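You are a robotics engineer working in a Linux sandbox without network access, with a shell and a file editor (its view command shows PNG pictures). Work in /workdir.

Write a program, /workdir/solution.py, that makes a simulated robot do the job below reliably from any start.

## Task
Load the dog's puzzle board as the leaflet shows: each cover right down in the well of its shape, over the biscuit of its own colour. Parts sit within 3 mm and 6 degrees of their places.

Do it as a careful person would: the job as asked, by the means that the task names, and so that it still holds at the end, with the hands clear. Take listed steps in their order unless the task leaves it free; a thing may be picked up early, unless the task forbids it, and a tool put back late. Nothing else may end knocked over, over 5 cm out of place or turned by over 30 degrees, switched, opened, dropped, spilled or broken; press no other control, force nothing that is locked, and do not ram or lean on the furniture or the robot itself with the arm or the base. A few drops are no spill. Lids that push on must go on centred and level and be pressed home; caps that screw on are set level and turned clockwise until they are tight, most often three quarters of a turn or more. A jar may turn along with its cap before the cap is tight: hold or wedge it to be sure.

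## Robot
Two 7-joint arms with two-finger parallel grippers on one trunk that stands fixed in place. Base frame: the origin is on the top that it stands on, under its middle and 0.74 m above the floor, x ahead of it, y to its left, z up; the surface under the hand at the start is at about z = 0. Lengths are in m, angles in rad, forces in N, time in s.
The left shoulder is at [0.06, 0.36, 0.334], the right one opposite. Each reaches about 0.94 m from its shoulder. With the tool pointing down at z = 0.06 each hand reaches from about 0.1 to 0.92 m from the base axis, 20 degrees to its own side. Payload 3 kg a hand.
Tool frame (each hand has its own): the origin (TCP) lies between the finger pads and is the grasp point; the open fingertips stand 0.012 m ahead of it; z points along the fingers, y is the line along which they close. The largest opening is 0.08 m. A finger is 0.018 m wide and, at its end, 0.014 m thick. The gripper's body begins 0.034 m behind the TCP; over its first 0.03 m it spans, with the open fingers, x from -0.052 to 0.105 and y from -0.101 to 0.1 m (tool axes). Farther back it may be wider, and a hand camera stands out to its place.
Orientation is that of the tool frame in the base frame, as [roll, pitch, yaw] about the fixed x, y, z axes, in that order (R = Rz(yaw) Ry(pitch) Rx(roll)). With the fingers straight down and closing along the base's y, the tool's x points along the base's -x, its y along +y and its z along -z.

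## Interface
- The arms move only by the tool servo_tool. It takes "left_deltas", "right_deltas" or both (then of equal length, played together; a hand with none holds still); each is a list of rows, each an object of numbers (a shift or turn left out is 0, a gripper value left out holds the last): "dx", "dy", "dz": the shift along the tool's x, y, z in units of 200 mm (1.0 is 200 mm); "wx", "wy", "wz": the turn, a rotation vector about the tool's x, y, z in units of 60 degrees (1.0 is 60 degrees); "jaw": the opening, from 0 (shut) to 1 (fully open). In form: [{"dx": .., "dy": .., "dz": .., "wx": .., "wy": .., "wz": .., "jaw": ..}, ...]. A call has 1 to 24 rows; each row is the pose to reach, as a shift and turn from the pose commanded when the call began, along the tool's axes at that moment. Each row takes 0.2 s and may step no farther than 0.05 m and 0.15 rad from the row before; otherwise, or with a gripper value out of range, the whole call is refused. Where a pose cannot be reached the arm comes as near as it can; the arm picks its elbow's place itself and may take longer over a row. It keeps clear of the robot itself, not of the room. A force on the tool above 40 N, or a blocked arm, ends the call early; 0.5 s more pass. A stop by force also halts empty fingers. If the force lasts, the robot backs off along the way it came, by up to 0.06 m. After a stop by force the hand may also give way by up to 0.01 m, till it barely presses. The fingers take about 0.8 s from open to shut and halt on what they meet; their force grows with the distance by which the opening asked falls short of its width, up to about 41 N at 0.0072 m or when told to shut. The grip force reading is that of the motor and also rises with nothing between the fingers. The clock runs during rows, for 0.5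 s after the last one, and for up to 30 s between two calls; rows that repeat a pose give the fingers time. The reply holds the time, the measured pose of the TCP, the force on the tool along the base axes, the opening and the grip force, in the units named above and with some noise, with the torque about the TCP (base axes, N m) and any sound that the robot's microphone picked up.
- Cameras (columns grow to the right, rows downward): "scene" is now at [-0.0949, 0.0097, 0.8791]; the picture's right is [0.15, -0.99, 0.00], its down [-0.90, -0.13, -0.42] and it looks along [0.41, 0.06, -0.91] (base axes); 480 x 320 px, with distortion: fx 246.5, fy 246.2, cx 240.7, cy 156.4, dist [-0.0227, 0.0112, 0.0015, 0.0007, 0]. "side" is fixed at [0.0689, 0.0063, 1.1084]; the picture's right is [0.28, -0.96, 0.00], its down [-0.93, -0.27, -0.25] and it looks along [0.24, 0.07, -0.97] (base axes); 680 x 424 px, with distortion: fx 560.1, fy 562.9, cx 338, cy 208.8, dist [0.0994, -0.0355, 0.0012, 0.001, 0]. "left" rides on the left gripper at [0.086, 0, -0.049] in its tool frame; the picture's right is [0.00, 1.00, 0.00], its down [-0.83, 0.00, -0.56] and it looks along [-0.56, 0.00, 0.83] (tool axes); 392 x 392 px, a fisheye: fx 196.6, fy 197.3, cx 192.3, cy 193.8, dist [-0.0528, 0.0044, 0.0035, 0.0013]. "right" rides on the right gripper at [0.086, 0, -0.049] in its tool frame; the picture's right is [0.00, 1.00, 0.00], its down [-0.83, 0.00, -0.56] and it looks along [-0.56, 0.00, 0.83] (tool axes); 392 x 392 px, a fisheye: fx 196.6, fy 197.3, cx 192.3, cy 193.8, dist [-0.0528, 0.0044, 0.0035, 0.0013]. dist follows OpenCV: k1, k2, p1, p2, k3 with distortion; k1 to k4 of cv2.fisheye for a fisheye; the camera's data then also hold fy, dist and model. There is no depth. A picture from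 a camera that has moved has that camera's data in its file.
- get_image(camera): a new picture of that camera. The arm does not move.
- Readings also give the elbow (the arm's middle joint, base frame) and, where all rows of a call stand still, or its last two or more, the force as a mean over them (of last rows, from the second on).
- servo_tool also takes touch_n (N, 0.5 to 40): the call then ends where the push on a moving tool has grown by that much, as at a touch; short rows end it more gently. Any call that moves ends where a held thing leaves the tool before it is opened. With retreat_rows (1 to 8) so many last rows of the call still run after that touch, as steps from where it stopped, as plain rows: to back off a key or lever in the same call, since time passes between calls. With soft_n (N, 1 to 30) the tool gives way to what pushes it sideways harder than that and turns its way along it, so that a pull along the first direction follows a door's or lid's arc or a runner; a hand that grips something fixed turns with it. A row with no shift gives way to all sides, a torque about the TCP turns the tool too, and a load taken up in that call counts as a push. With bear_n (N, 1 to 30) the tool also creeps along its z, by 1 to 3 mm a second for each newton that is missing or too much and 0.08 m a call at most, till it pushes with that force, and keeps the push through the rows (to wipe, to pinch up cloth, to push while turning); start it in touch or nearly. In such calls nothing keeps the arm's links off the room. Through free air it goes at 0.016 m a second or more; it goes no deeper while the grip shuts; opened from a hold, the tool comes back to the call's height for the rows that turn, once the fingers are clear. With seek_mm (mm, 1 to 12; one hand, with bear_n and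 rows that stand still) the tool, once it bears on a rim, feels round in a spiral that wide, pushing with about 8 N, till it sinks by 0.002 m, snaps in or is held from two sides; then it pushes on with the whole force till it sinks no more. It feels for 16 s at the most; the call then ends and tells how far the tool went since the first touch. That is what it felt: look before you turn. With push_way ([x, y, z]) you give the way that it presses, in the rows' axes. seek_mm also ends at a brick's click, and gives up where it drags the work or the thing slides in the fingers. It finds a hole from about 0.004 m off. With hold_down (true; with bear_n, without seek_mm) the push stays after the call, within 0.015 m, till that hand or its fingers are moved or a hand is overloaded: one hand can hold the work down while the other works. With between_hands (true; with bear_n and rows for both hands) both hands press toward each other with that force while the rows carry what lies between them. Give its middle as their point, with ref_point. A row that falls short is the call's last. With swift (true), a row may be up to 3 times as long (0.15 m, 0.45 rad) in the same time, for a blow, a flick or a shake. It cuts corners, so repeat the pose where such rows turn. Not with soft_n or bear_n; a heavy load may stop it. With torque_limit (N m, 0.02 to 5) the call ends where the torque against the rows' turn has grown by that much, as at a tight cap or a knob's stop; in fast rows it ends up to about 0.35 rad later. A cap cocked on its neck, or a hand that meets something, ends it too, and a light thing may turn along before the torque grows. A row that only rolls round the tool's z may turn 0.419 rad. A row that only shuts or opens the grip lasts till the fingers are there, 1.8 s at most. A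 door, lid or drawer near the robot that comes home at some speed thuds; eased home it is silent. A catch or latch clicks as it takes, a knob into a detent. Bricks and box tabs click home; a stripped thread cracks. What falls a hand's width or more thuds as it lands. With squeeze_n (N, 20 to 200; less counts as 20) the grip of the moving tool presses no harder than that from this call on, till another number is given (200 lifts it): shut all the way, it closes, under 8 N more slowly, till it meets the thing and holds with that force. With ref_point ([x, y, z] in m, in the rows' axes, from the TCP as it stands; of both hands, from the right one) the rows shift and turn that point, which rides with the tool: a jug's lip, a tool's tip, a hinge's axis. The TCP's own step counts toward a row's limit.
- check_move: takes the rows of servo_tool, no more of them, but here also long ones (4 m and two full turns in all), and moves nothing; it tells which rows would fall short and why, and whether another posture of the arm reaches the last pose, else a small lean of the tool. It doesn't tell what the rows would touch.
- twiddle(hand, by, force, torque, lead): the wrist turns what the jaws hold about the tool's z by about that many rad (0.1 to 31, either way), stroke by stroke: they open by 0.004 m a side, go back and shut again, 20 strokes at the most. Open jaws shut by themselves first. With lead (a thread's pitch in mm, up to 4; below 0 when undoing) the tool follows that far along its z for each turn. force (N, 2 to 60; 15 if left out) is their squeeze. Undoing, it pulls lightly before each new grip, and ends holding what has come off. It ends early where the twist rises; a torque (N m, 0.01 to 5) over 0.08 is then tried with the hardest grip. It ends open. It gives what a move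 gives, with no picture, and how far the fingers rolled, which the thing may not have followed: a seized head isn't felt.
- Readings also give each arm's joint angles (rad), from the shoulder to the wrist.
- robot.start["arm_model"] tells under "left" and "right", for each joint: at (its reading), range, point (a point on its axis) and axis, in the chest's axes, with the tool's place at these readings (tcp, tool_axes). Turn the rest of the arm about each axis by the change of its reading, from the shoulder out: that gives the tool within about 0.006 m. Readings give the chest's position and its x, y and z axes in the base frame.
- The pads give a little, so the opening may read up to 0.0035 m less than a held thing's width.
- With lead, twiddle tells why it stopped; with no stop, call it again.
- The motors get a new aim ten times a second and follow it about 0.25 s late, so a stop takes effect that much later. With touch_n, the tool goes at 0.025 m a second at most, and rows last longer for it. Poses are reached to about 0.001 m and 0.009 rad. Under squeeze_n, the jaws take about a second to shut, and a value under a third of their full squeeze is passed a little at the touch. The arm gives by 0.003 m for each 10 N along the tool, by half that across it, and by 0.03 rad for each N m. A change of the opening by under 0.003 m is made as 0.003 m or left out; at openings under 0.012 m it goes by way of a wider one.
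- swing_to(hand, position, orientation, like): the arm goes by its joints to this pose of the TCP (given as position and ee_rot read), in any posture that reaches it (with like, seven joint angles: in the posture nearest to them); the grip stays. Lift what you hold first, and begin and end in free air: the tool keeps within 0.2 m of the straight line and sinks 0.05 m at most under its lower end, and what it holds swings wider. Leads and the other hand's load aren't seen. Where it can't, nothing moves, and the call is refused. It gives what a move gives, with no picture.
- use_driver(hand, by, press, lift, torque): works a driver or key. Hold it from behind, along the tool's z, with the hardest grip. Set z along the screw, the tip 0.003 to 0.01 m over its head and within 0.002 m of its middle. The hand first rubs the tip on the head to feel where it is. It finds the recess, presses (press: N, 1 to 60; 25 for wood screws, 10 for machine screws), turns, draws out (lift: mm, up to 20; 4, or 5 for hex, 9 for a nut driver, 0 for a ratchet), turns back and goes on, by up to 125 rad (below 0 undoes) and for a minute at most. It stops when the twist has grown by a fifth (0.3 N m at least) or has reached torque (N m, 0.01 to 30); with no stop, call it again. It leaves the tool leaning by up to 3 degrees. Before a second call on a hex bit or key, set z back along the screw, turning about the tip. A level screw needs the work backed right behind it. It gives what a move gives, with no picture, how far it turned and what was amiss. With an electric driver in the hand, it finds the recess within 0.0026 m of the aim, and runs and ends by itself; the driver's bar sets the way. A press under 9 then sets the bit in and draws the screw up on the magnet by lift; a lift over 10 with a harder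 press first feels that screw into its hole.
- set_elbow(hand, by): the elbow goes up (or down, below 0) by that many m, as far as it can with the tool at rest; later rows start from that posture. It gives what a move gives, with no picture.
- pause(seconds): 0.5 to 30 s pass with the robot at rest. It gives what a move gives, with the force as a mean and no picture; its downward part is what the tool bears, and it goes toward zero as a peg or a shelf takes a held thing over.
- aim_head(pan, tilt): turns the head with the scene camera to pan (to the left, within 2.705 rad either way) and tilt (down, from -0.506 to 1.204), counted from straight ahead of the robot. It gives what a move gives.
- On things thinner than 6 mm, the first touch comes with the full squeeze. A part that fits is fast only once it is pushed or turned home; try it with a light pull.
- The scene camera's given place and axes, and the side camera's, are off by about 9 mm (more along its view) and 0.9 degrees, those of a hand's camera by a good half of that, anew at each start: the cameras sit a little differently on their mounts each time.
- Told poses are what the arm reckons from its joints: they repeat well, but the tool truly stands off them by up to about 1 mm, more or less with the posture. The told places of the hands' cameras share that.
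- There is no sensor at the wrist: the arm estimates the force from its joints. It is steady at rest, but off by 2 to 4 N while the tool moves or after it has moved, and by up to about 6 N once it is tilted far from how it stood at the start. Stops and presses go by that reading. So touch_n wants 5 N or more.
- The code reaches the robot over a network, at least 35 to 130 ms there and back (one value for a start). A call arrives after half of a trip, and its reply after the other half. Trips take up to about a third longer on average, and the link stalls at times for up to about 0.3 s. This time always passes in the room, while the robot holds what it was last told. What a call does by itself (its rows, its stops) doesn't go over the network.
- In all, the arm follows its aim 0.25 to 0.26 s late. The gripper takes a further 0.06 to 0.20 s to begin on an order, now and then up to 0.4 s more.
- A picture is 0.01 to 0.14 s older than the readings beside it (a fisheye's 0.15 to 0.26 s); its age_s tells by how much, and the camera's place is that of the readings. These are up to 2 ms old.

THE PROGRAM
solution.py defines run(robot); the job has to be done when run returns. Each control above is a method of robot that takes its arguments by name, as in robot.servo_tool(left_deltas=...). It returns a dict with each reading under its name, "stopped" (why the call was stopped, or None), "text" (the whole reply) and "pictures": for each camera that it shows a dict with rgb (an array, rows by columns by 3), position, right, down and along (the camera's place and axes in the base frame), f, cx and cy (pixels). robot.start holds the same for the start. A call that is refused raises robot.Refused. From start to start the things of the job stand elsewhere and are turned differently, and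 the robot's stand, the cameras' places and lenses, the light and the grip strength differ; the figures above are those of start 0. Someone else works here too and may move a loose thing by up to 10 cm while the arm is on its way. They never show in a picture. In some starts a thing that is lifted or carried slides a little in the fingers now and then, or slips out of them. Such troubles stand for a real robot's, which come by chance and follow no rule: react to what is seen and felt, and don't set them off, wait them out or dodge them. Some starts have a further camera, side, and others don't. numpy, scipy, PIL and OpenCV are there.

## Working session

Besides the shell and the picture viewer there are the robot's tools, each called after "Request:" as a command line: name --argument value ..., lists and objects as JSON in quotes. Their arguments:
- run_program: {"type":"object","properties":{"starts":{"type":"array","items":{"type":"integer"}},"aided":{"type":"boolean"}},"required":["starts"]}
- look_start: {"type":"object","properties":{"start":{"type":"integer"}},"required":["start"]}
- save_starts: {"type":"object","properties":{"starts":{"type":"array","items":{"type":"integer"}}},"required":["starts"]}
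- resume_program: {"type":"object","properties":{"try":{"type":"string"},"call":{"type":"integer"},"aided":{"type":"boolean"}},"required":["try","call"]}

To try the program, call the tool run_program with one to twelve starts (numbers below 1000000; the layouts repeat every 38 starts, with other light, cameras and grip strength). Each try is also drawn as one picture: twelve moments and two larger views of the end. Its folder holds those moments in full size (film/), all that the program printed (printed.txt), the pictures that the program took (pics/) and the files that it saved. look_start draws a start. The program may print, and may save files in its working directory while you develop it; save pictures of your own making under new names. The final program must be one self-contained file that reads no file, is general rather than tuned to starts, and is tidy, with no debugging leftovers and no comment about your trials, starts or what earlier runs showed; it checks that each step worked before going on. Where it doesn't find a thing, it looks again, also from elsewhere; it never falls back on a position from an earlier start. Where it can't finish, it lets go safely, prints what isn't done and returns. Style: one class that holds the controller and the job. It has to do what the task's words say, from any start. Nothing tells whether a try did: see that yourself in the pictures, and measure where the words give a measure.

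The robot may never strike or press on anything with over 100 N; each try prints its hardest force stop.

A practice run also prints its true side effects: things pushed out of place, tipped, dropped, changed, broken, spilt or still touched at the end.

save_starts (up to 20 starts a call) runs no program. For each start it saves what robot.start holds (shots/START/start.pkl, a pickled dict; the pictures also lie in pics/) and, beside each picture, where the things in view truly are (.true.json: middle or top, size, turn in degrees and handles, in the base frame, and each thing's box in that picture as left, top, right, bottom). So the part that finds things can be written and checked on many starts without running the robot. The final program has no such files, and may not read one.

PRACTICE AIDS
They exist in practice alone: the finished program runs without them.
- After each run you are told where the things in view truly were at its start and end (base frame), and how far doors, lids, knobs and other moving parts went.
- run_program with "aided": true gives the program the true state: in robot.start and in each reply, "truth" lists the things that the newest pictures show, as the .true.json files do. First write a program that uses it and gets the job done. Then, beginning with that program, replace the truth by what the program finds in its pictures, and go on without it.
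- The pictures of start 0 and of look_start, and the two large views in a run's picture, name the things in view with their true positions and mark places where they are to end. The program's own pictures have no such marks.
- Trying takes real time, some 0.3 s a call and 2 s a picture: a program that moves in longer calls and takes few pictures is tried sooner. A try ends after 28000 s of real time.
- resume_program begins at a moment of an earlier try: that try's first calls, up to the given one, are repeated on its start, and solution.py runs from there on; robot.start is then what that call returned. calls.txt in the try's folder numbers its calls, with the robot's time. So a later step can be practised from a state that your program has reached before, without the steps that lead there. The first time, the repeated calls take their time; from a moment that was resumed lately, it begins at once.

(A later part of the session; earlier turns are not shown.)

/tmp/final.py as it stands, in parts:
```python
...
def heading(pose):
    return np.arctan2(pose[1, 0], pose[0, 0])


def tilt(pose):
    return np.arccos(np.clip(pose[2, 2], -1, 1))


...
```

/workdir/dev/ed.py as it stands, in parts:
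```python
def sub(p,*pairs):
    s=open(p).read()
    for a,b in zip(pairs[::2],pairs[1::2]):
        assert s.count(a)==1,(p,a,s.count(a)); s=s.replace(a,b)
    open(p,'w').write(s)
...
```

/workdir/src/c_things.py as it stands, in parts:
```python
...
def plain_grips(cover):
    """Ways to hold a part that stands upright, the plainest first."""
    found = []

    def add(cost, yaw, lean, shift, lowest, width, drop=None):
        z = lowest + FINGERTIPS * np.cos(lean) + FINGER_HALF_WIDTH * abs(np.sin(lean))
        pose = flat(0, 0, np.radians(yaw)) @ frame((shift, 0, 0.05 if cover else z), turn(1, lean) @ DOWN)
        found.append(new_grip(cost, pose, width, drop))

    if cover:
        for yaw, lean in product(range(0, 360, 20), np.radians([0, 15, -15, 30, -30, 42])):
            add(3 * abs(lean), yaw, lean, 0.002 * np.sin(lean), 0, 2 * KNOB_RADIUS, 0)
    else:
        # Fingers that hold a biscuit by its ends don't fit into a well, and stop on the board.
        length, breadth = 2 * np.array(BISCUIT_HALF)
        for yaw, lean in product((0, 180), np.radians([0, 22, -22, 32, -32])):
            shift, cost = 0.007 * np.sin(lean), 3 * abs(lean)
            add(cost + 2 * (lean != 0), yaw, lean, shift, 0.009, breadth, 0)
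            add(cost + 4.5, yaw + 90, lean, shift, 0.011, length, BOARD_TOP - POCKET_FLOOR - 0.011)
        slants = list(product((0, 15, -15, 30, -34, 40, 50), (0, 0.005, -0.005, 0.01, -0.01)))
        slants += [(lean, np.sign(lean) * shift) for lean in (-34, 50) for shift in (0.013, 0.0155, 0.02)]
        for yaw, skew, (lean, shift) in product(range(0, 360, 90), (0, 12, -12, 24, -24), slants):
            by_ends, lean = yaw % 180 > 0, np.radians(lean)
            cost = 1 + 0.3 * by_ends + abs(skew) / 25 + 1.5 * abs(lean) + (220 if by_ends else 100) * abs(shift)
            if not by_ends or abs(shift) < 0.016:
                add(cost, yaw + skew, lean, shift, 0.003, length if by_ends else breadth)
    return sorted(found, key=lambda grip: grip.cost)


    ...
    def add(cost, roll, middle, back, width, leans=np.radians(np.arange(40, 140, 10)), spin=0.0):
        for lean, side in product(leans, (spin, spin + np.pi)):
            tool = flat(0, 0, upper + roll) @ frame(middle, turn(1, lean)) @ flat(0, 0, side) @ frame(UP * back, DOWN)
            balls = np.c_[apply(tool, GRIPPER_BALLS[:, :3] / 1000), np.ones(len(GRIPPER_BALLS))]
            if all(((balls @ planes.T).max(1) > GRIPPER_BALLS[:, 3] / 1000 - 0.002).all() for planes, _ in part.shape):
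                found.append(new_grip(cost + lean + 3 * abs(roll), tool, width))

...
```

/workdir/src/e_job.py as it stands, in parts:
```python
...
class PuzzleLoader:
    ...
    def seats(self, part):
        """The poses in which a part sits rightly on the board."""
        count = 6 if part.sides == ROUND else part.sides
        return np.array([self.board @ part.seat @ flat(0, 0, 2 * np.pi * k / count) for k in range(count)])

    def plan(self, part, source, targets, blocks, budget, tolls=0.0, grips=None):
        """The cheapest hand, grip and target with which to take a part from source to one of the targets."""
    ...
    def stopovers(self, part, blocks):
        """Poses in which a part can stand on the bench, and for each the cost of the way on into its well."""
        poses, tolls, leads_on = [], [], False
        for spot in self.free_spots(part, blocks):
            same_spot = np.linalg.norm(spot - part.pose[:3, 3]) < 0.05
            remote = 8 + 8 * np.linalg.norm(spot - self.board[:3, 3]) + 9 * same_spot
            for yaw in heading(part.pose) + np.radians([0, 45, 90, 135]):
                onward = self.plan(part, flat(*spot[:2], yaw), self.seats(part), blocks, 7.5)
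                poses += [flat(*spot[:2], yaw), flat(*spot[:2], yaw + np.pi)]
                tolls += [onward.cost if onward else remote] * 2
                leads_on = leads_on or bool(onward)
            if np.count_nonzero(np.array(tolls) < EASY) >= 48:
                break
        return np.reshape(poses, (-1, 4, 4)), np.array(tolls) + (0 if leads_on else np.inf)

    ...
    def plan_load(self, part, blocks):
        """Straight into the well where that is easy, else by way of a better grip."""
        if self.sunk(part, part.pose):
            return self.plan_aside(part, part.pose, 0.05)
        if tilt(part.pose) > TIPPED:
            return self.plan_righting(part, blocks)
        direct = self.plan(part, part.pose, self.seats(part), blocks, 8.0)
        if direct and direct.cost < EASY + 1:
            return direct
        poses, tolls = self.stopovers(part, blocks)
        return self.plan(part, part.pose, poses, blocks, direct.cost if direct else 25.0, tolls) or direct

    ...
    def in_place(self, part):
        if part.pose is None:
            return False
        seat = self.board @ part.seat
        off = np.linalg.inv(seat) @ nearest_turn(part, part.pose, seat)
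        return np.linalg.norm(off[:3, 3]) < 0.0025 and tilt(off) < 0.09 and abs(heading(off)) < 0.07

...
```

```bash
cd /workdir && cat src/d1_camera.py src/d2_parts.py
```

```text
# ---------------------------------------------------------------- cameras

# How far each camera is likely to sit off its told pose: shift and turn.
MOUNT_SPREAD = {"scene": (0.007, 0.011), "left": (0.004, 0.006), "right": (0.004, 0.006)}


def distort(lens, points):
    """Pixels of points that are given in the camera's frame."""
    fisheye, fx, fy, cx, cy, *k = lens
    x, y, z = np.moveaxis(points, -1, 0)
    if fisheye:
        radius = np.hypot(x, y) + 1e-12
        angle = np.arctan2(radius, z)
        scale = angle * np.polyval(k[::-1] + [1], angle ** 2) / radius
        u, v = x * scale, y * scale
    else:
        x, y = np.clip([x, y] / np.maximum(z, 1e-6), -3, 3)
        square = x * x + y * y
        scale = np.polyval([k[4], k[1], k[0], 1], square) + 2 * k[2] * y + 2 * k[3] * x
        u, v = x * scale + k[3] * square, y * scale + k[2] * square
    return np.stack([fx * u + cx, fy * v + cy], -1)


@cache
def pixel_rays(lens, height, width):
    """The direction in which each pixel looks, in the camera's frame."""
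    fisheye, fx, fy, cx, cy = lens[:5]
    pixels = np.dstack(np.meshgrid(np.arange(width), np.arange(height))).astype(float)
    plain = (pixels - (cx, cy)) / (fx, fy)
    for _ in range(10):
        angle = np.linalg.norm(plain, axis=-1, keepdims=True) * fisheye
        rays = np.dstack([plain * np.sinc(angle / np.pi), np.cos(angle)])
        plain = plain + (pixels - distort(lens, rays)) / (fx, fy)
    return unit(rays).astype(np.float32)


def new_view(camera, picture):
    """A picture with its lens and the told pose of its camera."""
    axes = Rotation.from_matrix(np.array([picture["right"], picture["down"], picture["along"]]).T).as_matrix()
    lens = (picture.get("model") == "fisheye", picture["f"], picture.get("fy", picture["f"]), picture["cx"],
            picture["cy"], *picture.get("dist", np.zeros(5)))
    rgb = np.asarray(picture["rgb"], np.float32)
    smooth = gaussian_filter(rgb, (0.6, 0.6, 0))
    dy, dx = np.gradient(np.log(smooth + 20), axis=(0, 1))
    contrast = np.stack([dx * dx, dx * dy, dy * dy], -1).sum(2)
    return SimpleNamespace(camera=camera, lens=lens, told=frame(picture["position"], axes), rgb=rgb, smooth=smooth,
                           rays=pixel_rays(lens, *rgb.shape[:2]), contrast=contrast)


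def project(view, points, eye=None):
    eye = view.pose if eye is None else eye
    return distort(view.lens, (points - eye[:3, 3]) @ eye[:3, :3])


def sample(image, pixels, outside=0.0):
    """The values of an image between its pixels."""
    if image.ndim == 3:
        return np.stack([sample(layer, pixels, outside) for layer in np.moveaxis(image, -1, 0)], -1)
    return map_coordinates(image, [pixels[..., 1], pixels[..., 0]], order=1, cval=outside)


def on_level(origin, ways, height):
    """Where rays from a point meet a level plane; far away for those that don't."""
    with np.errstate(divide="ignore"):
        length = (height - origin[..., 2]) / ways[..., 2]
    return origin + ways * np.where(length > 0, np.minimum(length, 9), 9)[..., None]


def box(pose, low, high):
    """A solid that hides what lies behind it: its pose and its two corners."""
    return pose, np.array(low, np.float32), np.array(high, np.float32)


def depth_of(view, boxes, balls=np.zeros((0, 4))):
    """How far each pixel sees before it meets one of these solids."""
    depth = np.where(view.rays[..., 2] > (0.46 if view.lens[0] else 0), np.float32(9), 0)
    for pose, low, high in boxes:
        eye = (np.linalg.inv(pose) @ view.pose).astype(np.float32)
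        ways = np.tensordot(eye[:3, :3], view.rays, (1, 2)) + 1e-9
        one, other = ((corner - eye[:3, 3])[:, None, None] / ways for corner in (low, high))
        near, far = np.minimum(one, other).max(0), np.maximum(one, other).min(0)
        depth = np.where((near < far) & (near > 0), np.minimum(depth, near), depth)
    for middle, radius in zip(apply(np.linalg.inv(view.pose), balls[:, :3]).astype(np.float32), balls[:, 3]):
        distance = np.linalg.norm(middle)
        if distance > radius + 0.005 and middle[2] > -radius:
            covered = view.rays @ middle > np.sqrt(distance ** 2 - radius ** 2)
            depth[covered] = np.minimum(depth[covered], distance - radius / 2)
    return depth


def body_boxes():
    """What hides the bench of the mast and of the arms' feet."""
    boxes = [box(frame(), (-0.11, -0.03, 0), (0.075, 0.03, 0.11)), box(frame(), (-0.3, -0.035, 0), (0, 0.035, 0.25)),
             box(frame(), (-0.057, -0.057, 0), (0.057, 0.057, 0.06))]
    for foot in frame([(0, SHOULDER[1], 0), (0, -SHOULDER[1], 0)]):
        boxes += [box(foot, (-0.1, -0.066, 0), (0.126, 0.066, 0.16)),
                  box(foot, (-0.11, -0.105, 0), (0.09, 0.105, 0.09))]
    return boxes


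def gripper_boxes(tool, opening):
    """What a hand's own camera sees of the gripper and its fingers."""
    boxes, pad = [box(tool, (-0.06, -0.11, -0.1), (0.033, 0.11, -0.033))], opening / 2
    for side in (tool, tool @ flat(0, 0, np.pi)):
        boxes += [box(side, (-0.01, pad - 0.001, -0.014), (0.01, pad + 0.016, 0.013)),
                  box(side, (-0.013, pad - 0.001, -0.04), (0.013, pad + 0.031, -0.008))]
    return boxes


def room_boxes(leaflet, toys, leads):
    leaning = leaflet @ frame(rotation=turn(0, -np.arctan(LEAFLET_LEAN)))
    corner = np.add(CARTON_HALF, 0.006)
    return [box(leaning, (-LEAFLET_HALF - 0.006, -0.012, -0.1), (LEAFLET_HALF + 0.006, 0.15, 0.305))] + [
        box(carton, (*-corner, 0), (*corner, CARTON_TOP + 0.006)) for carton in (toys, leads)]


# ---------------------------------------------------------------- fitting edges

def profiles(view, points, ways, reach):
    """Lines of pixels across the edges that run through these points; they run out to the right of each edge."""
    pixels = project(view, points)
    along = unit(project(view, points + 1e-4 * ways) - pixels)
    across = along[:, ::-1] * (-1, 1)
    steps = np.arange(-reach - 2, reach + 2.01, 0.5)
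    lines = pixels[:, None] + steps[:, None] * across[:, None]
    colours = sum(sample(view.smooth, lines + side * along[:, None]) for side in (-0.8, 0, 0.8)) / 3
    return SimpleNamespace(pixels=pixels, across=across, steps=steps, lines=lines, colours=colours)


def strongest(cut, rise, favour, least):
    """On each line the pixel where the rise peaks, counted by favour, and whether it is strong enough."""
    peaks = np.zeros(rise.shape, bool)
    peaks[:, 4:-4] = (rise[:, 4:-4] >= rise[:, 3:-5]) & (rise[:, 4:-4] > rise[:, 5:-3])
    merit = peaks * favour * (1 - 0.5 * (cut.steps / cut.steps[-1]) ** 2)
    best, line = np.maximum(merit.argmax(1), 1), np.arange(len(rise))
    before, top, after = (rise[line, best + side] for side in (-1, 0, 1))
    offset = cut.steps[best] + 0.25 * np.clip((before - after) / (before - 2 * top + after - 1e-9), -1, 1)
    return cut.pixels + offset[:, None] * cut.across, merit[line, best] > least


def misses(view, marks, pose, eye=None):
    """By how many pixels the marked points of a thing at this pose miss the edges found for them."""
    return ((project(view, apply(pose, marks.points), eye) - marks.found) * marks.across).sum(1)


def solve(errors, spread, changes, width, rounds):
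    """The changes, within their likely spread, that make most errors small; errors beyond width count little."""
    for _ in range(rounds):
        now = errors(changes)
        slopes = np.array([errors(changes + 0.01 * step) - now for step in np.diag(spread)]) / 0.01
        weighted = slopes * 0.3 / (width ** 2 + now ** 2)
        normal = weighted @ slopes.T + np.eye(len(spread))
        changes = changes - spread * np.linalg.solve(normal, weighted @ now + changes / spread)
    return changes


def align(views, markers, place, spread, reaches, changes=np.zeros(6)):
    """Lay a thing's edges on those of pictures. place gives its pose from small changes; markers find the edges."""
    def errors(tried):
        return np.hstack([misses(view, one, place(tried)) for view, one in zip(views, marks)])

    for reach in reaches:
        marks = [marker(place(changes), reach) for marker in markers]
        changes = solve(errors, np.array(spread), changes, max(0.35, reach / 4), 3)
    hits = np.count_nonzero(abs(errors(changes)) < 1)
    return SimpleNamespace(view=views[0], marks=marks[0], pose=place(changes), hits=hits,
                           share=hits / max(sum(one.sought for one in marks), 1))


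# ---------------------------------------------------------------- seeing the board

RIMS = [polygon(sides, inner, BOARD_TOP, x, y) for x, y, sides, inner, _ in WELLS.values()]


def on_board_top(points):
    """Which points, in the board's frame, are over its top face and not over a well."""
    solid = (abs(points[..., :2]) < BOARD_HALF).all(-1)
    for x, y, sides, inner, _ in WELLS.values():
        facing = turn(2, np.arange(sides) * 2 * np.pi / sides)[:, :2, 1]
        solid &= ((x, y) - points[..., :2]).dot(facing.T).max(-1) > inner
    return solid


def find_board(view):
    """Where the board's outline and wells best match the picture as it would look from straight above."""
    pitch, half = 0.003, 68
    grid = np.stack(np.meshgrid(np.arange(-0.1, 0.9, pitch), np.arange(-0.6, 0.6, pitch), BOARD_TOP), -1)[:, :, 0]
    pixels = project(view, grid)
    light = gaussian_filter(np.log(sample(view.smooth.mean(-1), pixels) + 8), 0.7)
    slope = np.dstack(np.gradient(light))
    slope *= ((sample(view.depth, pixels) > 8) / (np.linalg.norm(slope, axis=-1) + 0.04))[..., None]
    patch = np.stack(np.meshgrid(*[np.arange(-half, half + 1) * pitch] * 2, 0), -1)[:, :, 0]
    weight = np.where((abs(patch[..., :2]) < np.subtract(BOARD_HALF, 0.012)).all(-1), 1, 0.4)
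    model = np.dstack([gaussian_filter(on_board_top(patch) * 1.0, 0.8), weight])
    found = []
    for yaw in np.radians(np.arange(0, 360, 3)):
        turned = sample(model, (patch @ turn(2, yaw))[..., :2] / pitch + half)
        template = turned[..., 1:] * np.dstack(np.gradient(turned[..., 0]))
        scores = cv2.matchTemplate(slope.astype(np.float32), template.astype(np.float32), cv2.TM_CCORR)
        _, score, _, (column, row) = cv2.minMaxLoc(scores / np.linalg.norm(template, axis=-1).sum())
        found.append((score, *grid[row + half, column + half, :2], yaw))
    score, *place = max(found)
    return flat(*place) if score > 0.2 else None


def board_marks(view, depth, board, reach):
    """Points on the edges of the board's top face, where the picture has them, and the way across each edge."""
    spacing = max(0.003, 2.5 * np.linalg.norm(view.pose[:3, 3] - board[:3, 3]) / view.lens[1])
    edges = [along_edges(rim[::-1], spacing, 0.003) for rim in RIMS]
    edges.append(along_edges(rectangle(*BOARD_HALF, BOARD_TOP), 2.5 * spacing, 0.008))
    points, ways = (np.vstack(pieces) for pieces in zip(*edges))
    cut = profiles(view, apply(board, points), ways @ board[:3, :3].T, reach)
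    distance = np.linalg.norm(apply(board, points) - view.pose[:3, 3], axis=1)
    open_to_view = sample(depth, cut.lines).min(1) > distance
    light = cut.colours.mean(-1)
    fall = -np.gradient(light, axis=1)
    found, strong = strongest(cut, fall, fall / (light.mean(1, keepdims=True) + 8), 0.015)
    keep, on_rim = strong & open_to_view, np.arange(len(points)) < len(points) - len(edges[-1][0])
    return SimpleNamespace(points=points[keep], found=found[keep], across=cut.across[keep],
                           sought=np.count_nonzero(keep | open_to_view & on_rim))


def fit_board(view, depth, guess, reach, play):
    """Fit the board's edges from a guess; it may rise and tilt by some play, to make up for the camera's errors."""
    spread = (0.01, 0.01, play, 2 * play, 2 * play, 0.04)
    reaches = [one for one in (12, 8, 5, 3, 2, 2) if one <= reach]
    return align([view], [partial(board_marks, view, depth)], lambda changes: guess @ nudge(changes), spread, reaches)


def board_in(view, guess, reach):
    """A list of at most one good fit of the board, which allows for a camera whose errors aren't known yet."""
    fits = [] if guess is None else [fit_board(view, view.depth, guess, reach, 0.008)]
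    return [fit for fit in fits if fit.share > 0.6]


def fit_mounts(fits, board):
    """The board's pose, and how each camera sits off its told pose, from fits of the board in several views."""
    def unpack(changes):
        return board @ flat(*changes[:3]), dict(zip(MOUNT_SPREAD, map(nudge, changes[3:].reshape(-1, 6))))

    def errors(changes):
        pose, mounts = unpack(changes)
        return np.hstack([misses(fit.view, fit.marks, pose, fit.view.told @ mounts[fit.view.camera]) for fit in fits])

    spread = np.r_[0.03, 0.03, 0.05, np.repeat(list(MOUNT_SPREAD.values()), 3)]
    changes = np.zeros(len(spread))
    for width in (5, 1.5, 0.4):
        changes = solve(errors, spread, changes, width, 4)
    return unpack(changes)


# ---------------------------------------------------------------- seeing the parts

# For each colour, how it is told from wood: weights of red over green, green over blue, brightness and 1.
COLOUR_WEIGHTS = {"black": (-20.9, -17.9, -3.2, -11.0), "red": (14.8, -18.5, -1.0, -7.4),
                  "green": (-33.7, 5.9, -3.1, -9.8), "white": (-20.0, -12.9, -0.4, -6.2),
                  "yellow": (-6.7, 28.0, -1.5, -6.7)}
GREYS = {"black", "white"}


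def colour_maps(view):
    """How likely each pixel is of each colour, judged against the wood round it."""
    rgb, weights = gaussian_filter(view.rgb, (0.8, 0.8, 0)), np.array(list(COLOUR_WEIGHTS.values()), np.float32)
    red, green, blue = np.moveaxis(np.log((rgb + 10) / (300 - rgb)), -1, 0)
    traits = np.dstack([red - green, green - blue, green])
    traits -= np.median(traits[view.bench if view.bench.sum() > 500 else view.depth > 0], 0)
    wood = view.bench & (traits @ weights[:, :3].T + weights[:, 3] < 0).all(-1)
    around = cv2.GaussianBlur(np.dstack([traits * wood[..., None], wood]), (0, 0), 14)
    traits -= around[..., :3] / (around[..., 3:] + 0.02)
    odds = np.exp(np.minimum(traits @ weights[:, :3].T + weights[:, 3], 60))
    maps = dict(zip(COLOUR_WEIGHTS, np.moveaxis(odds / (1 + odds.sum(-1, keepdims=True)), -1, 0)))
    grey, light = maps["black"] + maps["white"], 0.5 + 0.5 * np.tanh(3 * (traits[..., 2] + 0.1))
    return dict(maps, black=grey * (1 - 0.7 * light), white=grey * (0.3 + 0.7 * light))


def ahead(view, pose):
    """Whether the camera faces this place."""
    return unit(pose[:3, 3] - view.pose[:3, 3]) @ view.pose[:3, 2] > 0.45


def blur(view, pose):
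    """The length of bench that one pixel covers at this place."""
    way = view.pose[:3, 3] - pose[..., :3, 3]
    return (way ** 2).sum(-1) / (np.maximum(way[..., 2], 0.01) * view.lens[1])


def outlines(view, thing, pose, floor=0.0):
    """The pixels round each solid of a thing, with all that lies under the floor raised to it."""
    return [project(view, np.maximum(apply(pose, solid), (-9, -9, floor))) for solid in thing.solids]


def paint(image, polygons, value):
    for pixels in polygons:
        cv2.fillConvexPoly(image, cv2.convexHull(np.round(pixels * 16).astype(np.int32)), value, shift=4)
    return image


def silhouette(view, thing, pose, floor):
    """A mask of the pixels that a thing covers, from a floor up."""
    return paint(np.zeros(view.depth.shape, np.uint8), outlines(view, thing, pose, floor), 1)


def plain_level(thing, pose):
    """The height above which a thing shows its own colour; upright walls mirror the wood."""
    return pose[2, 3] + thing.plain if tilt(pose) < 0.1 else 0.0


def match(view, thing, pose, yaws, evidence, floor=0.0):
    """Shift and turn a thing on its level until its outline best covers the evidence (1 for, -1 against, 0 hidden)."""
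    half, wide = 36, 72
    for turns in (yaws, (0, -0.08, 0.08), (0,)):
        middle = middle_of(thing, pose)[None]
        centre = project(view, middle)[0]
        scale = 26 / np.linalg.norm(np.vstack(outlines(view, thing, pose)) - centre, axis=1).max()
        patch = cv2.warpAffine(evidence, np.c_[np.eye(2) * scale, wide - scale * centre], (2 * wide + 1,) * 2)
        found = []
        for yaw in turns:
            turned = flat(*middle[0, :2], yaw) @ flat(*-middle[0, :2], 0) @ pose
            template = np.zeros((2 * half + 1,) * 2, np.float32)
            for level, weight in ((floor, 0.35), (plain_level(thing, pose), 1)):
                shapes = outlines(view, thing, turned, max(level, floor))
                paint(template, [(pixels - centre) * scale + half for pixels in shapes], weight)
            _, score, _, corner = cv2.minMaxLoc(cv2.matchTemplate(patch, template, cv2.TM_CCORR))
            found.append((score, corner, turned, template))
        _, (column, row), pose, template = max(found, key=lambda one: one[0])
        slope = (project(view, middle + 0.001 * np.eye(3)[:2]) - centre).T / 0.001
        shift = np.linalg.lstsq(slope, np.array([column + half - wide, row + half - wide]) / scale, rcond=None)[0]
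        pose = flat(*shift, 0) @ pose
    window = patch[row:row + 2 * half + 1, column:column + 2 * half + 1]
    coloured, ring = np.maximum(window, 0), cv2.dilate(template, np.ones((15, 15))) * (template == 0) > 0
    overlap = (template * coloured).sum() / ((template * abs(window)).sum() + coloured[ring].sum() + 1)
    return SimpleNamespace(pose=pose, overlap=overlap, shown=(window[ring] != 0).mean())


def votes(view, part, pose, evidence):
    """The evidence within the outline of a part's upper faces."""
    return evidence[silhouette(view, part, pose, plain_level(part, pose)) > 0]


def seen_edges(thing, eye):
    """The points on a thing's outline and creases that show from a place in its frame, and their directions."""
    found = []
    for index, (_, rows) in enumerate(thing.shape):
        points, _, one, other = np.moveaxis(rows, 1, 0)
        facing = [((eye - points) * normals).sum(1) > 0 for normals in (one, other)]
        rows = rows[(facing[0] != facing[1]) | (facing[0] & ((one * other).sum(1) < 0.85))]
        for planes, _ in thing.shape[:index] + thing.shape[index + 1:]:
            rate = (eye - rows[:, 0]) @ planes[:, :3].T + 1e-12
            crossing = (0.0003 - rows[:, 0] @ planes[:, :3].T - planes[:, 3]) / rate
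            rows = rows[np.where(rate < 0, crossing, 0).max(1).clip(0) > np.where(rate > 0, crossing, 1).min(1)]
        found.append(rows)
    return np.moveaxis(np.vstack(found), 1, 0)[:2]


def behind_board(view, board, points):
    """Which points the board hides."""
    eye, points = (np.linalg.inv(board) @ view.pose)[:3, 3], apply(np.linalg.inv(board), points)
    return (points[:, 2] < BOARD_TOP) & on_board_top(on_level(points, eye - points, BOARD_TOP))


def open_edges(view, thing, board, depth, pose):
    """Those of a thing's edge points that nothing hides, and their directions in the room."""
    points, ways = seen_edges(thing, (np.linalg.inv(pose) @ view.pose)[:3, 3])
    world = apply(pose, points)
    free = sample(depth, project(view, world)) > np.linalg.norm(world - view.pose[:3, 3], axis=1)
    free &= ~behind_board(view, board, world - UP * 0.0005)
    return points[free], ways[free] @ pose[:3, :3].T


def thing_marks(view, edges, pose, reach):
    """Points on a thing's edges, where the picture has them, and the way across each edge."""
    points, ways = edges(pose)
    cut = profiles(view, apply(pose, points), ways, reach)
    change = np.linalg.norm(np.gradient(cut.colours, axis=1), axis=-1)
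    found, keep = strongest(cut, change, np.sqrt(change / (cut.colours.mean((1, 2))[:, None] + 15)), 0.15)
    return SimpleNamespace(points=points[keep], found=found[keep], across=cut.across[keep], sought=len(points))


def rummage(view, edges, place, spread):
    """Of many likely changes to a thing's pose, the one that lays its edges on the strongest edges of the picture."""
    chance, best = np.random.default_rng(0), np.zeros((1, 6))
    for scale in (1, 0.5, 0.25):
        pose = place(best[0])
        points, ways = edges(pose)
        points, ways = (rows[::1 + len(rows) // 120] for rows in (points, ways))
        x, y = profiles(view, apply(pose, points), ways, 0).across.T
        tried = np.vstack([best, chance.choice(best, 500) + chance.normal(0, scale * spread, (500, 6))])
        pixels = project(view, apply(place(tried), points))
        contrast = (sample(view.contrast, pixels) * np.c_[x * x, 2 * x * y, y * y]).sum(-1)
        strength = np.sqrt(np.sqrt(np.maximum(contrast, 0))).sum(1)
        best = tried[np.argsort(-strength * (1 - 0.008 * ((tried / spread) ** 2).sum(1)))[:12]]
    return best[0]


def shifted(about, pose, changes):
    """A pose after small shifts and turns, which are given in another frame."""
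    return about @ nudge(changes) @ np.linalg.inv(about) @ pose


def fit_thing(view, thing, board, depth, pose, spread, about=None):
    """Fit a thing's edges from a guess; it may shift and turn by this spread, about its middle or in another frame."""
    place = partial(shifted, frame(middle_of(thing, pose)) if about is None else about, pose)
    edges, spread = partial(open_edges, view, thing, board, cv2.erode(depth, np.ones((5, 5)))), np.maximum(spread, 1e-5)
    start = rummage(view, edges, place, spread)
    return align([view], [partial(thing_marks, view, edges)], place, spread, (2, 1.5), start)


def apparent_size(view, part, point):
    """How many pixels from its middle a part reaches, when it is at this point."""
    return part.size * view.lens[1] / np.linalg.norm(point - view.pose[:3, 3])


def meeting_point(views, evidences, part, near):
    """The place, not far from a point, at which all pictures show the most of a part's colour."""
    around, total = np.arange(-0.08, 0.08, 0.003), 0
    grid = np.array(list(product(near[0] + around, near[1] + around, np.arange(0.008, 0.06, 0.003))))
    for view, evidence in zip(views, evidences):
        coloured = gaussian_filter(np.maximum(evidence, 0), 0.5 * apparent_size(view, part, near))
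        total = total + np.sqrt(sample(coloured, project(view, grid)))
    return grid[total.argmax()]


def coverage(view, evidence, part, middle, poses):
    """How well the outline of a part covers the evidence round a point, for each of many poses."""
    centre, scale = project(view, middle[None])[0], 18 / apparent_size(view, part, middle)
    lenient = np.maximum(evidence, 0.4 * evidence)
    patch = cv2.warpAffine(lenient, np.c_[np.eye(2) * scale, 32 - scale * centre], (64, 64))
    shapes = zip(*[(pixels - centre) * scale + 32 for pixels in outlines(view, part, poses)])
    return np.array([(paint(np.zeros_like(patch), polygons, 1) * patch).sum() for polygons in shapes])


def tumbled(views, evidences, part, near):
    """Poses near a point, turned any way at all, in which a part covers the evidence of all pictures."""
    def ranked(poses):
        return poses[np.argsort(-sum(coverage(*seen, part, middle, poses) for seen in zip(views, evidences)))]

    chance, middle = np.random.default_rng(0), meeting_point(views, evidences, part, near)
    poses = frame(chance.normal(middle, 0.003, (3000, 3)), Rotation.random(3000, chance).as_matrix())
    for pose in ranked(poses @ frame(-0.45 * UP * part.corners[:, 2].max()))[:20]:
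        for size in (1, 1, 0.7, 0.5, 0.3, 0.2):
            changes = np.vstack([np.zeros(6), chance.normal(0, size * np.repeat((0.003, 0.2), 3), (40, 6))])
            pose = ranked(shifted(frame(middle), pose, changes))[0]
        yield pose


def fit_from_all(views, part, board, pose):
    """Fit a part's edges in several pictures at once; it may shift and turn every way."""
    markers = [partial(thing_marks, view, partial(open_edges, view, part, board, view.depth)) for view in views]
    place = partial(shifted, frame(middle_of(part, pose)), pose)
    return align(views, markers, place, np.repeat((0.003, 0.15), 3), (6, 4, 3, 2, 1.5))


def shows_colour(views, evidences, part, pose):
    """Whether a fair share of a part at this pose is of its colour."""
    said = np.hstack([votes(view, part, pose, evidence) for view, evidence in zip(views, evidences)])
    return np.count_nonzero(said > 0) > 0.35 * len(said)
```

```bash
cd /workdir && export OMP_NUM_THREADS=1 && rm -rf dev/src_032 && cp -r src dev/src_032 && python - <<'E'
exec(open('dev/ed.py').read())
sub('src/c_things.py',"add(cost + 4.5, yaw + 90, lean, shift, 0.011, length,","add(7 - cost / 3, yaw + 90, lean, shift, 0.011, length,")
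sub('src/e_job.py',"self.seats(part), blocks, 7.5)","self.seats(part), blocks, 9.5)",
"direct = self.plan(part, part.pose, self.seats(part), blocks, 8.0)","direct = self.plan(part, part.pose, self.seats(part), blocks, 9.5)",
"        return np.linalg.norm(off[:3, 3]) < 0.0025 and tilt(off) < 0.09 and abs(heading(off)) < 0.07",
"        near = np.linalg.norm(off[:3, 3]) < (0.0035 if part.cover else 0.0021)\n        return near and tilt(off) < 0.09 and abs(heading(off)) < 0.07")
E
(python dev/y2.py $(seq 0 18) > /tmp/y2a.txt 2>&1 &) ; python dev/y2.py $(seq 19 37) > /tmp/y2b.txt 2>&1; sleep 20; cat /tmp/y2a.txt /tmp/y2b.txt
```

```text
0 5s steps 12 worst (0.5, 'yellow cover') swings 147 rrt 0 low 17
1 3s steps 11 worst (1.0, 'white cover') swings 94 rrt 0 low 12
2 5s steps 13 worst (1.0, 'white cover') swings 114 rrt 0 low 15
3 4s steps 12 worst (1.0, 'white cover') swings 92 rrt 0 low 21
4 5s steps 13 worst (1.2, 'white cover') swings 100 rrt 0 low 14
5 5s steps 12 worst (0.3, 'white cover') swings 109 rrt 0 low 14
6 2s steps 10 worst (1.0, 'white cover') swings 100 rrt 0 low 17
7 4s steps 12 worst (0.2, 'yellow cover') swings 139 rrt 0 low 16
8 15s steps 14 worst (4.5, 'green biscuit') swings 139 rrt 11 low 12
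9 4s steps 12 worst (0.2, 'yellow cover') swings 102 rrt 0 low 17
10 15s steps 14 worst (3.7, 'black biscuit') swings 128 rrt 2 low 16
11 3s steps 11 worst (0.5, 'white cover') swings 105 rrt 0 low 18
12 3s steps 12 worst (0.3, 'yellow biscuit') swings 107 rrt 0 low 29
13 2s steps 10 worst (1.0, 'white cover') swings 96 rrt 0 low 13
14 4s steps 12 worst (0.6, 'green biscuit') swings 100 rrt 0 low 23
15 8s steps 13 worst (0.4, 'yellow cover') swings 110 rrt 0 low 14
16 5s steps 12 worst (0.9, 'white cover') swings 96 rrt 0 low 12
17 3s steps 11 worst (1.0, 'white cover') swings 89 rrt 0 low 20
18 3s steps 11 worst (1.7, 'white cover') swings 103 rrt 0 low 15
19 4s steps 13 worst (1.0, 'white cover') swings 103 rrt 0 low 18
20 5s steps 13 worst (1.0, 'white cover') swings 105 rrt 0 low 17
21 2s steps 11 worst (1.0, 'white cover') swings 95 rrt 0 low 20
22 3s steps 11 worst (0.4, 'white biscuit') swings 136 rrt 0 low 24
23 3s steps 12 worst (1.2, 'yellow cover') swings 103 rrt 0 low 23
24 11s steps 14 worst (1.7, 'black cover') swings 137 rrt 0 low 17
25 5s steps 12 worst (1.4, 'black cover') swings 117 rrt 0 low 19
26 4s steps 12 worst (0.2, 'yellow cover') swings 128 rrt 0 low 13
27 4s steps 12 worst (0.3, 'yellow biscuit') swings 108 rrt 0 low 18
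28 5s steps 12 worst (1.0, 'white cover') swings 146 rrt 0 low 13
29 4s steps 13 worst (0.3, 'yellow cover') swings 131 rrt 0 low 22
30 5s steps 12 worst (1.2, 'white cover') swings 103 rrt 0 low 14
31 7s steps 13 worst (3.4, 'red biscuit') swings 121 rrt 0 low 13
32 4s steps 12 worst (0.2, 'yellow cover') swings 106 rrt 0 low 14
33 3s steps 11 worst (1.7, 'white cover') swings 100 rrt 0 low 15
34 10s steps 15 worst (1.3, 'white cover') swings 157 rrt 1 low 13
35 5s steps 12 worst (0.3, 'yellow biscuit') swings 148 rrt 0 low 20
36 3s steps 11 worst (0.4, 'white biscuit') swings 103 rrt 0 low 13
37 1s steps 10 worst (0.2, 'yellow cover') swings 91 rrt 0 low 15
```

```bash
cd /workdir && cat src/*.py > /tmp/final.py; python dev/lint.py /tmp/final.py; awk 'length>120' /tmp/final.py; cp /tmp/final.py solution.py; cp solution.py dev/final_033.py; wc solution.py
```

```text
unused def __init__
unused arg free_spots self
unused arg spins self
unused arg lose self
blank 20 def turn(axis, angle):
blank 601 def profiles(view, points, ways, reach):
blank 641     def errors(tried):
blank 720     def unpack(changes):
blank 916     def ranked(poses):
1769 lines
 1768 11530 93246 solution.py
```

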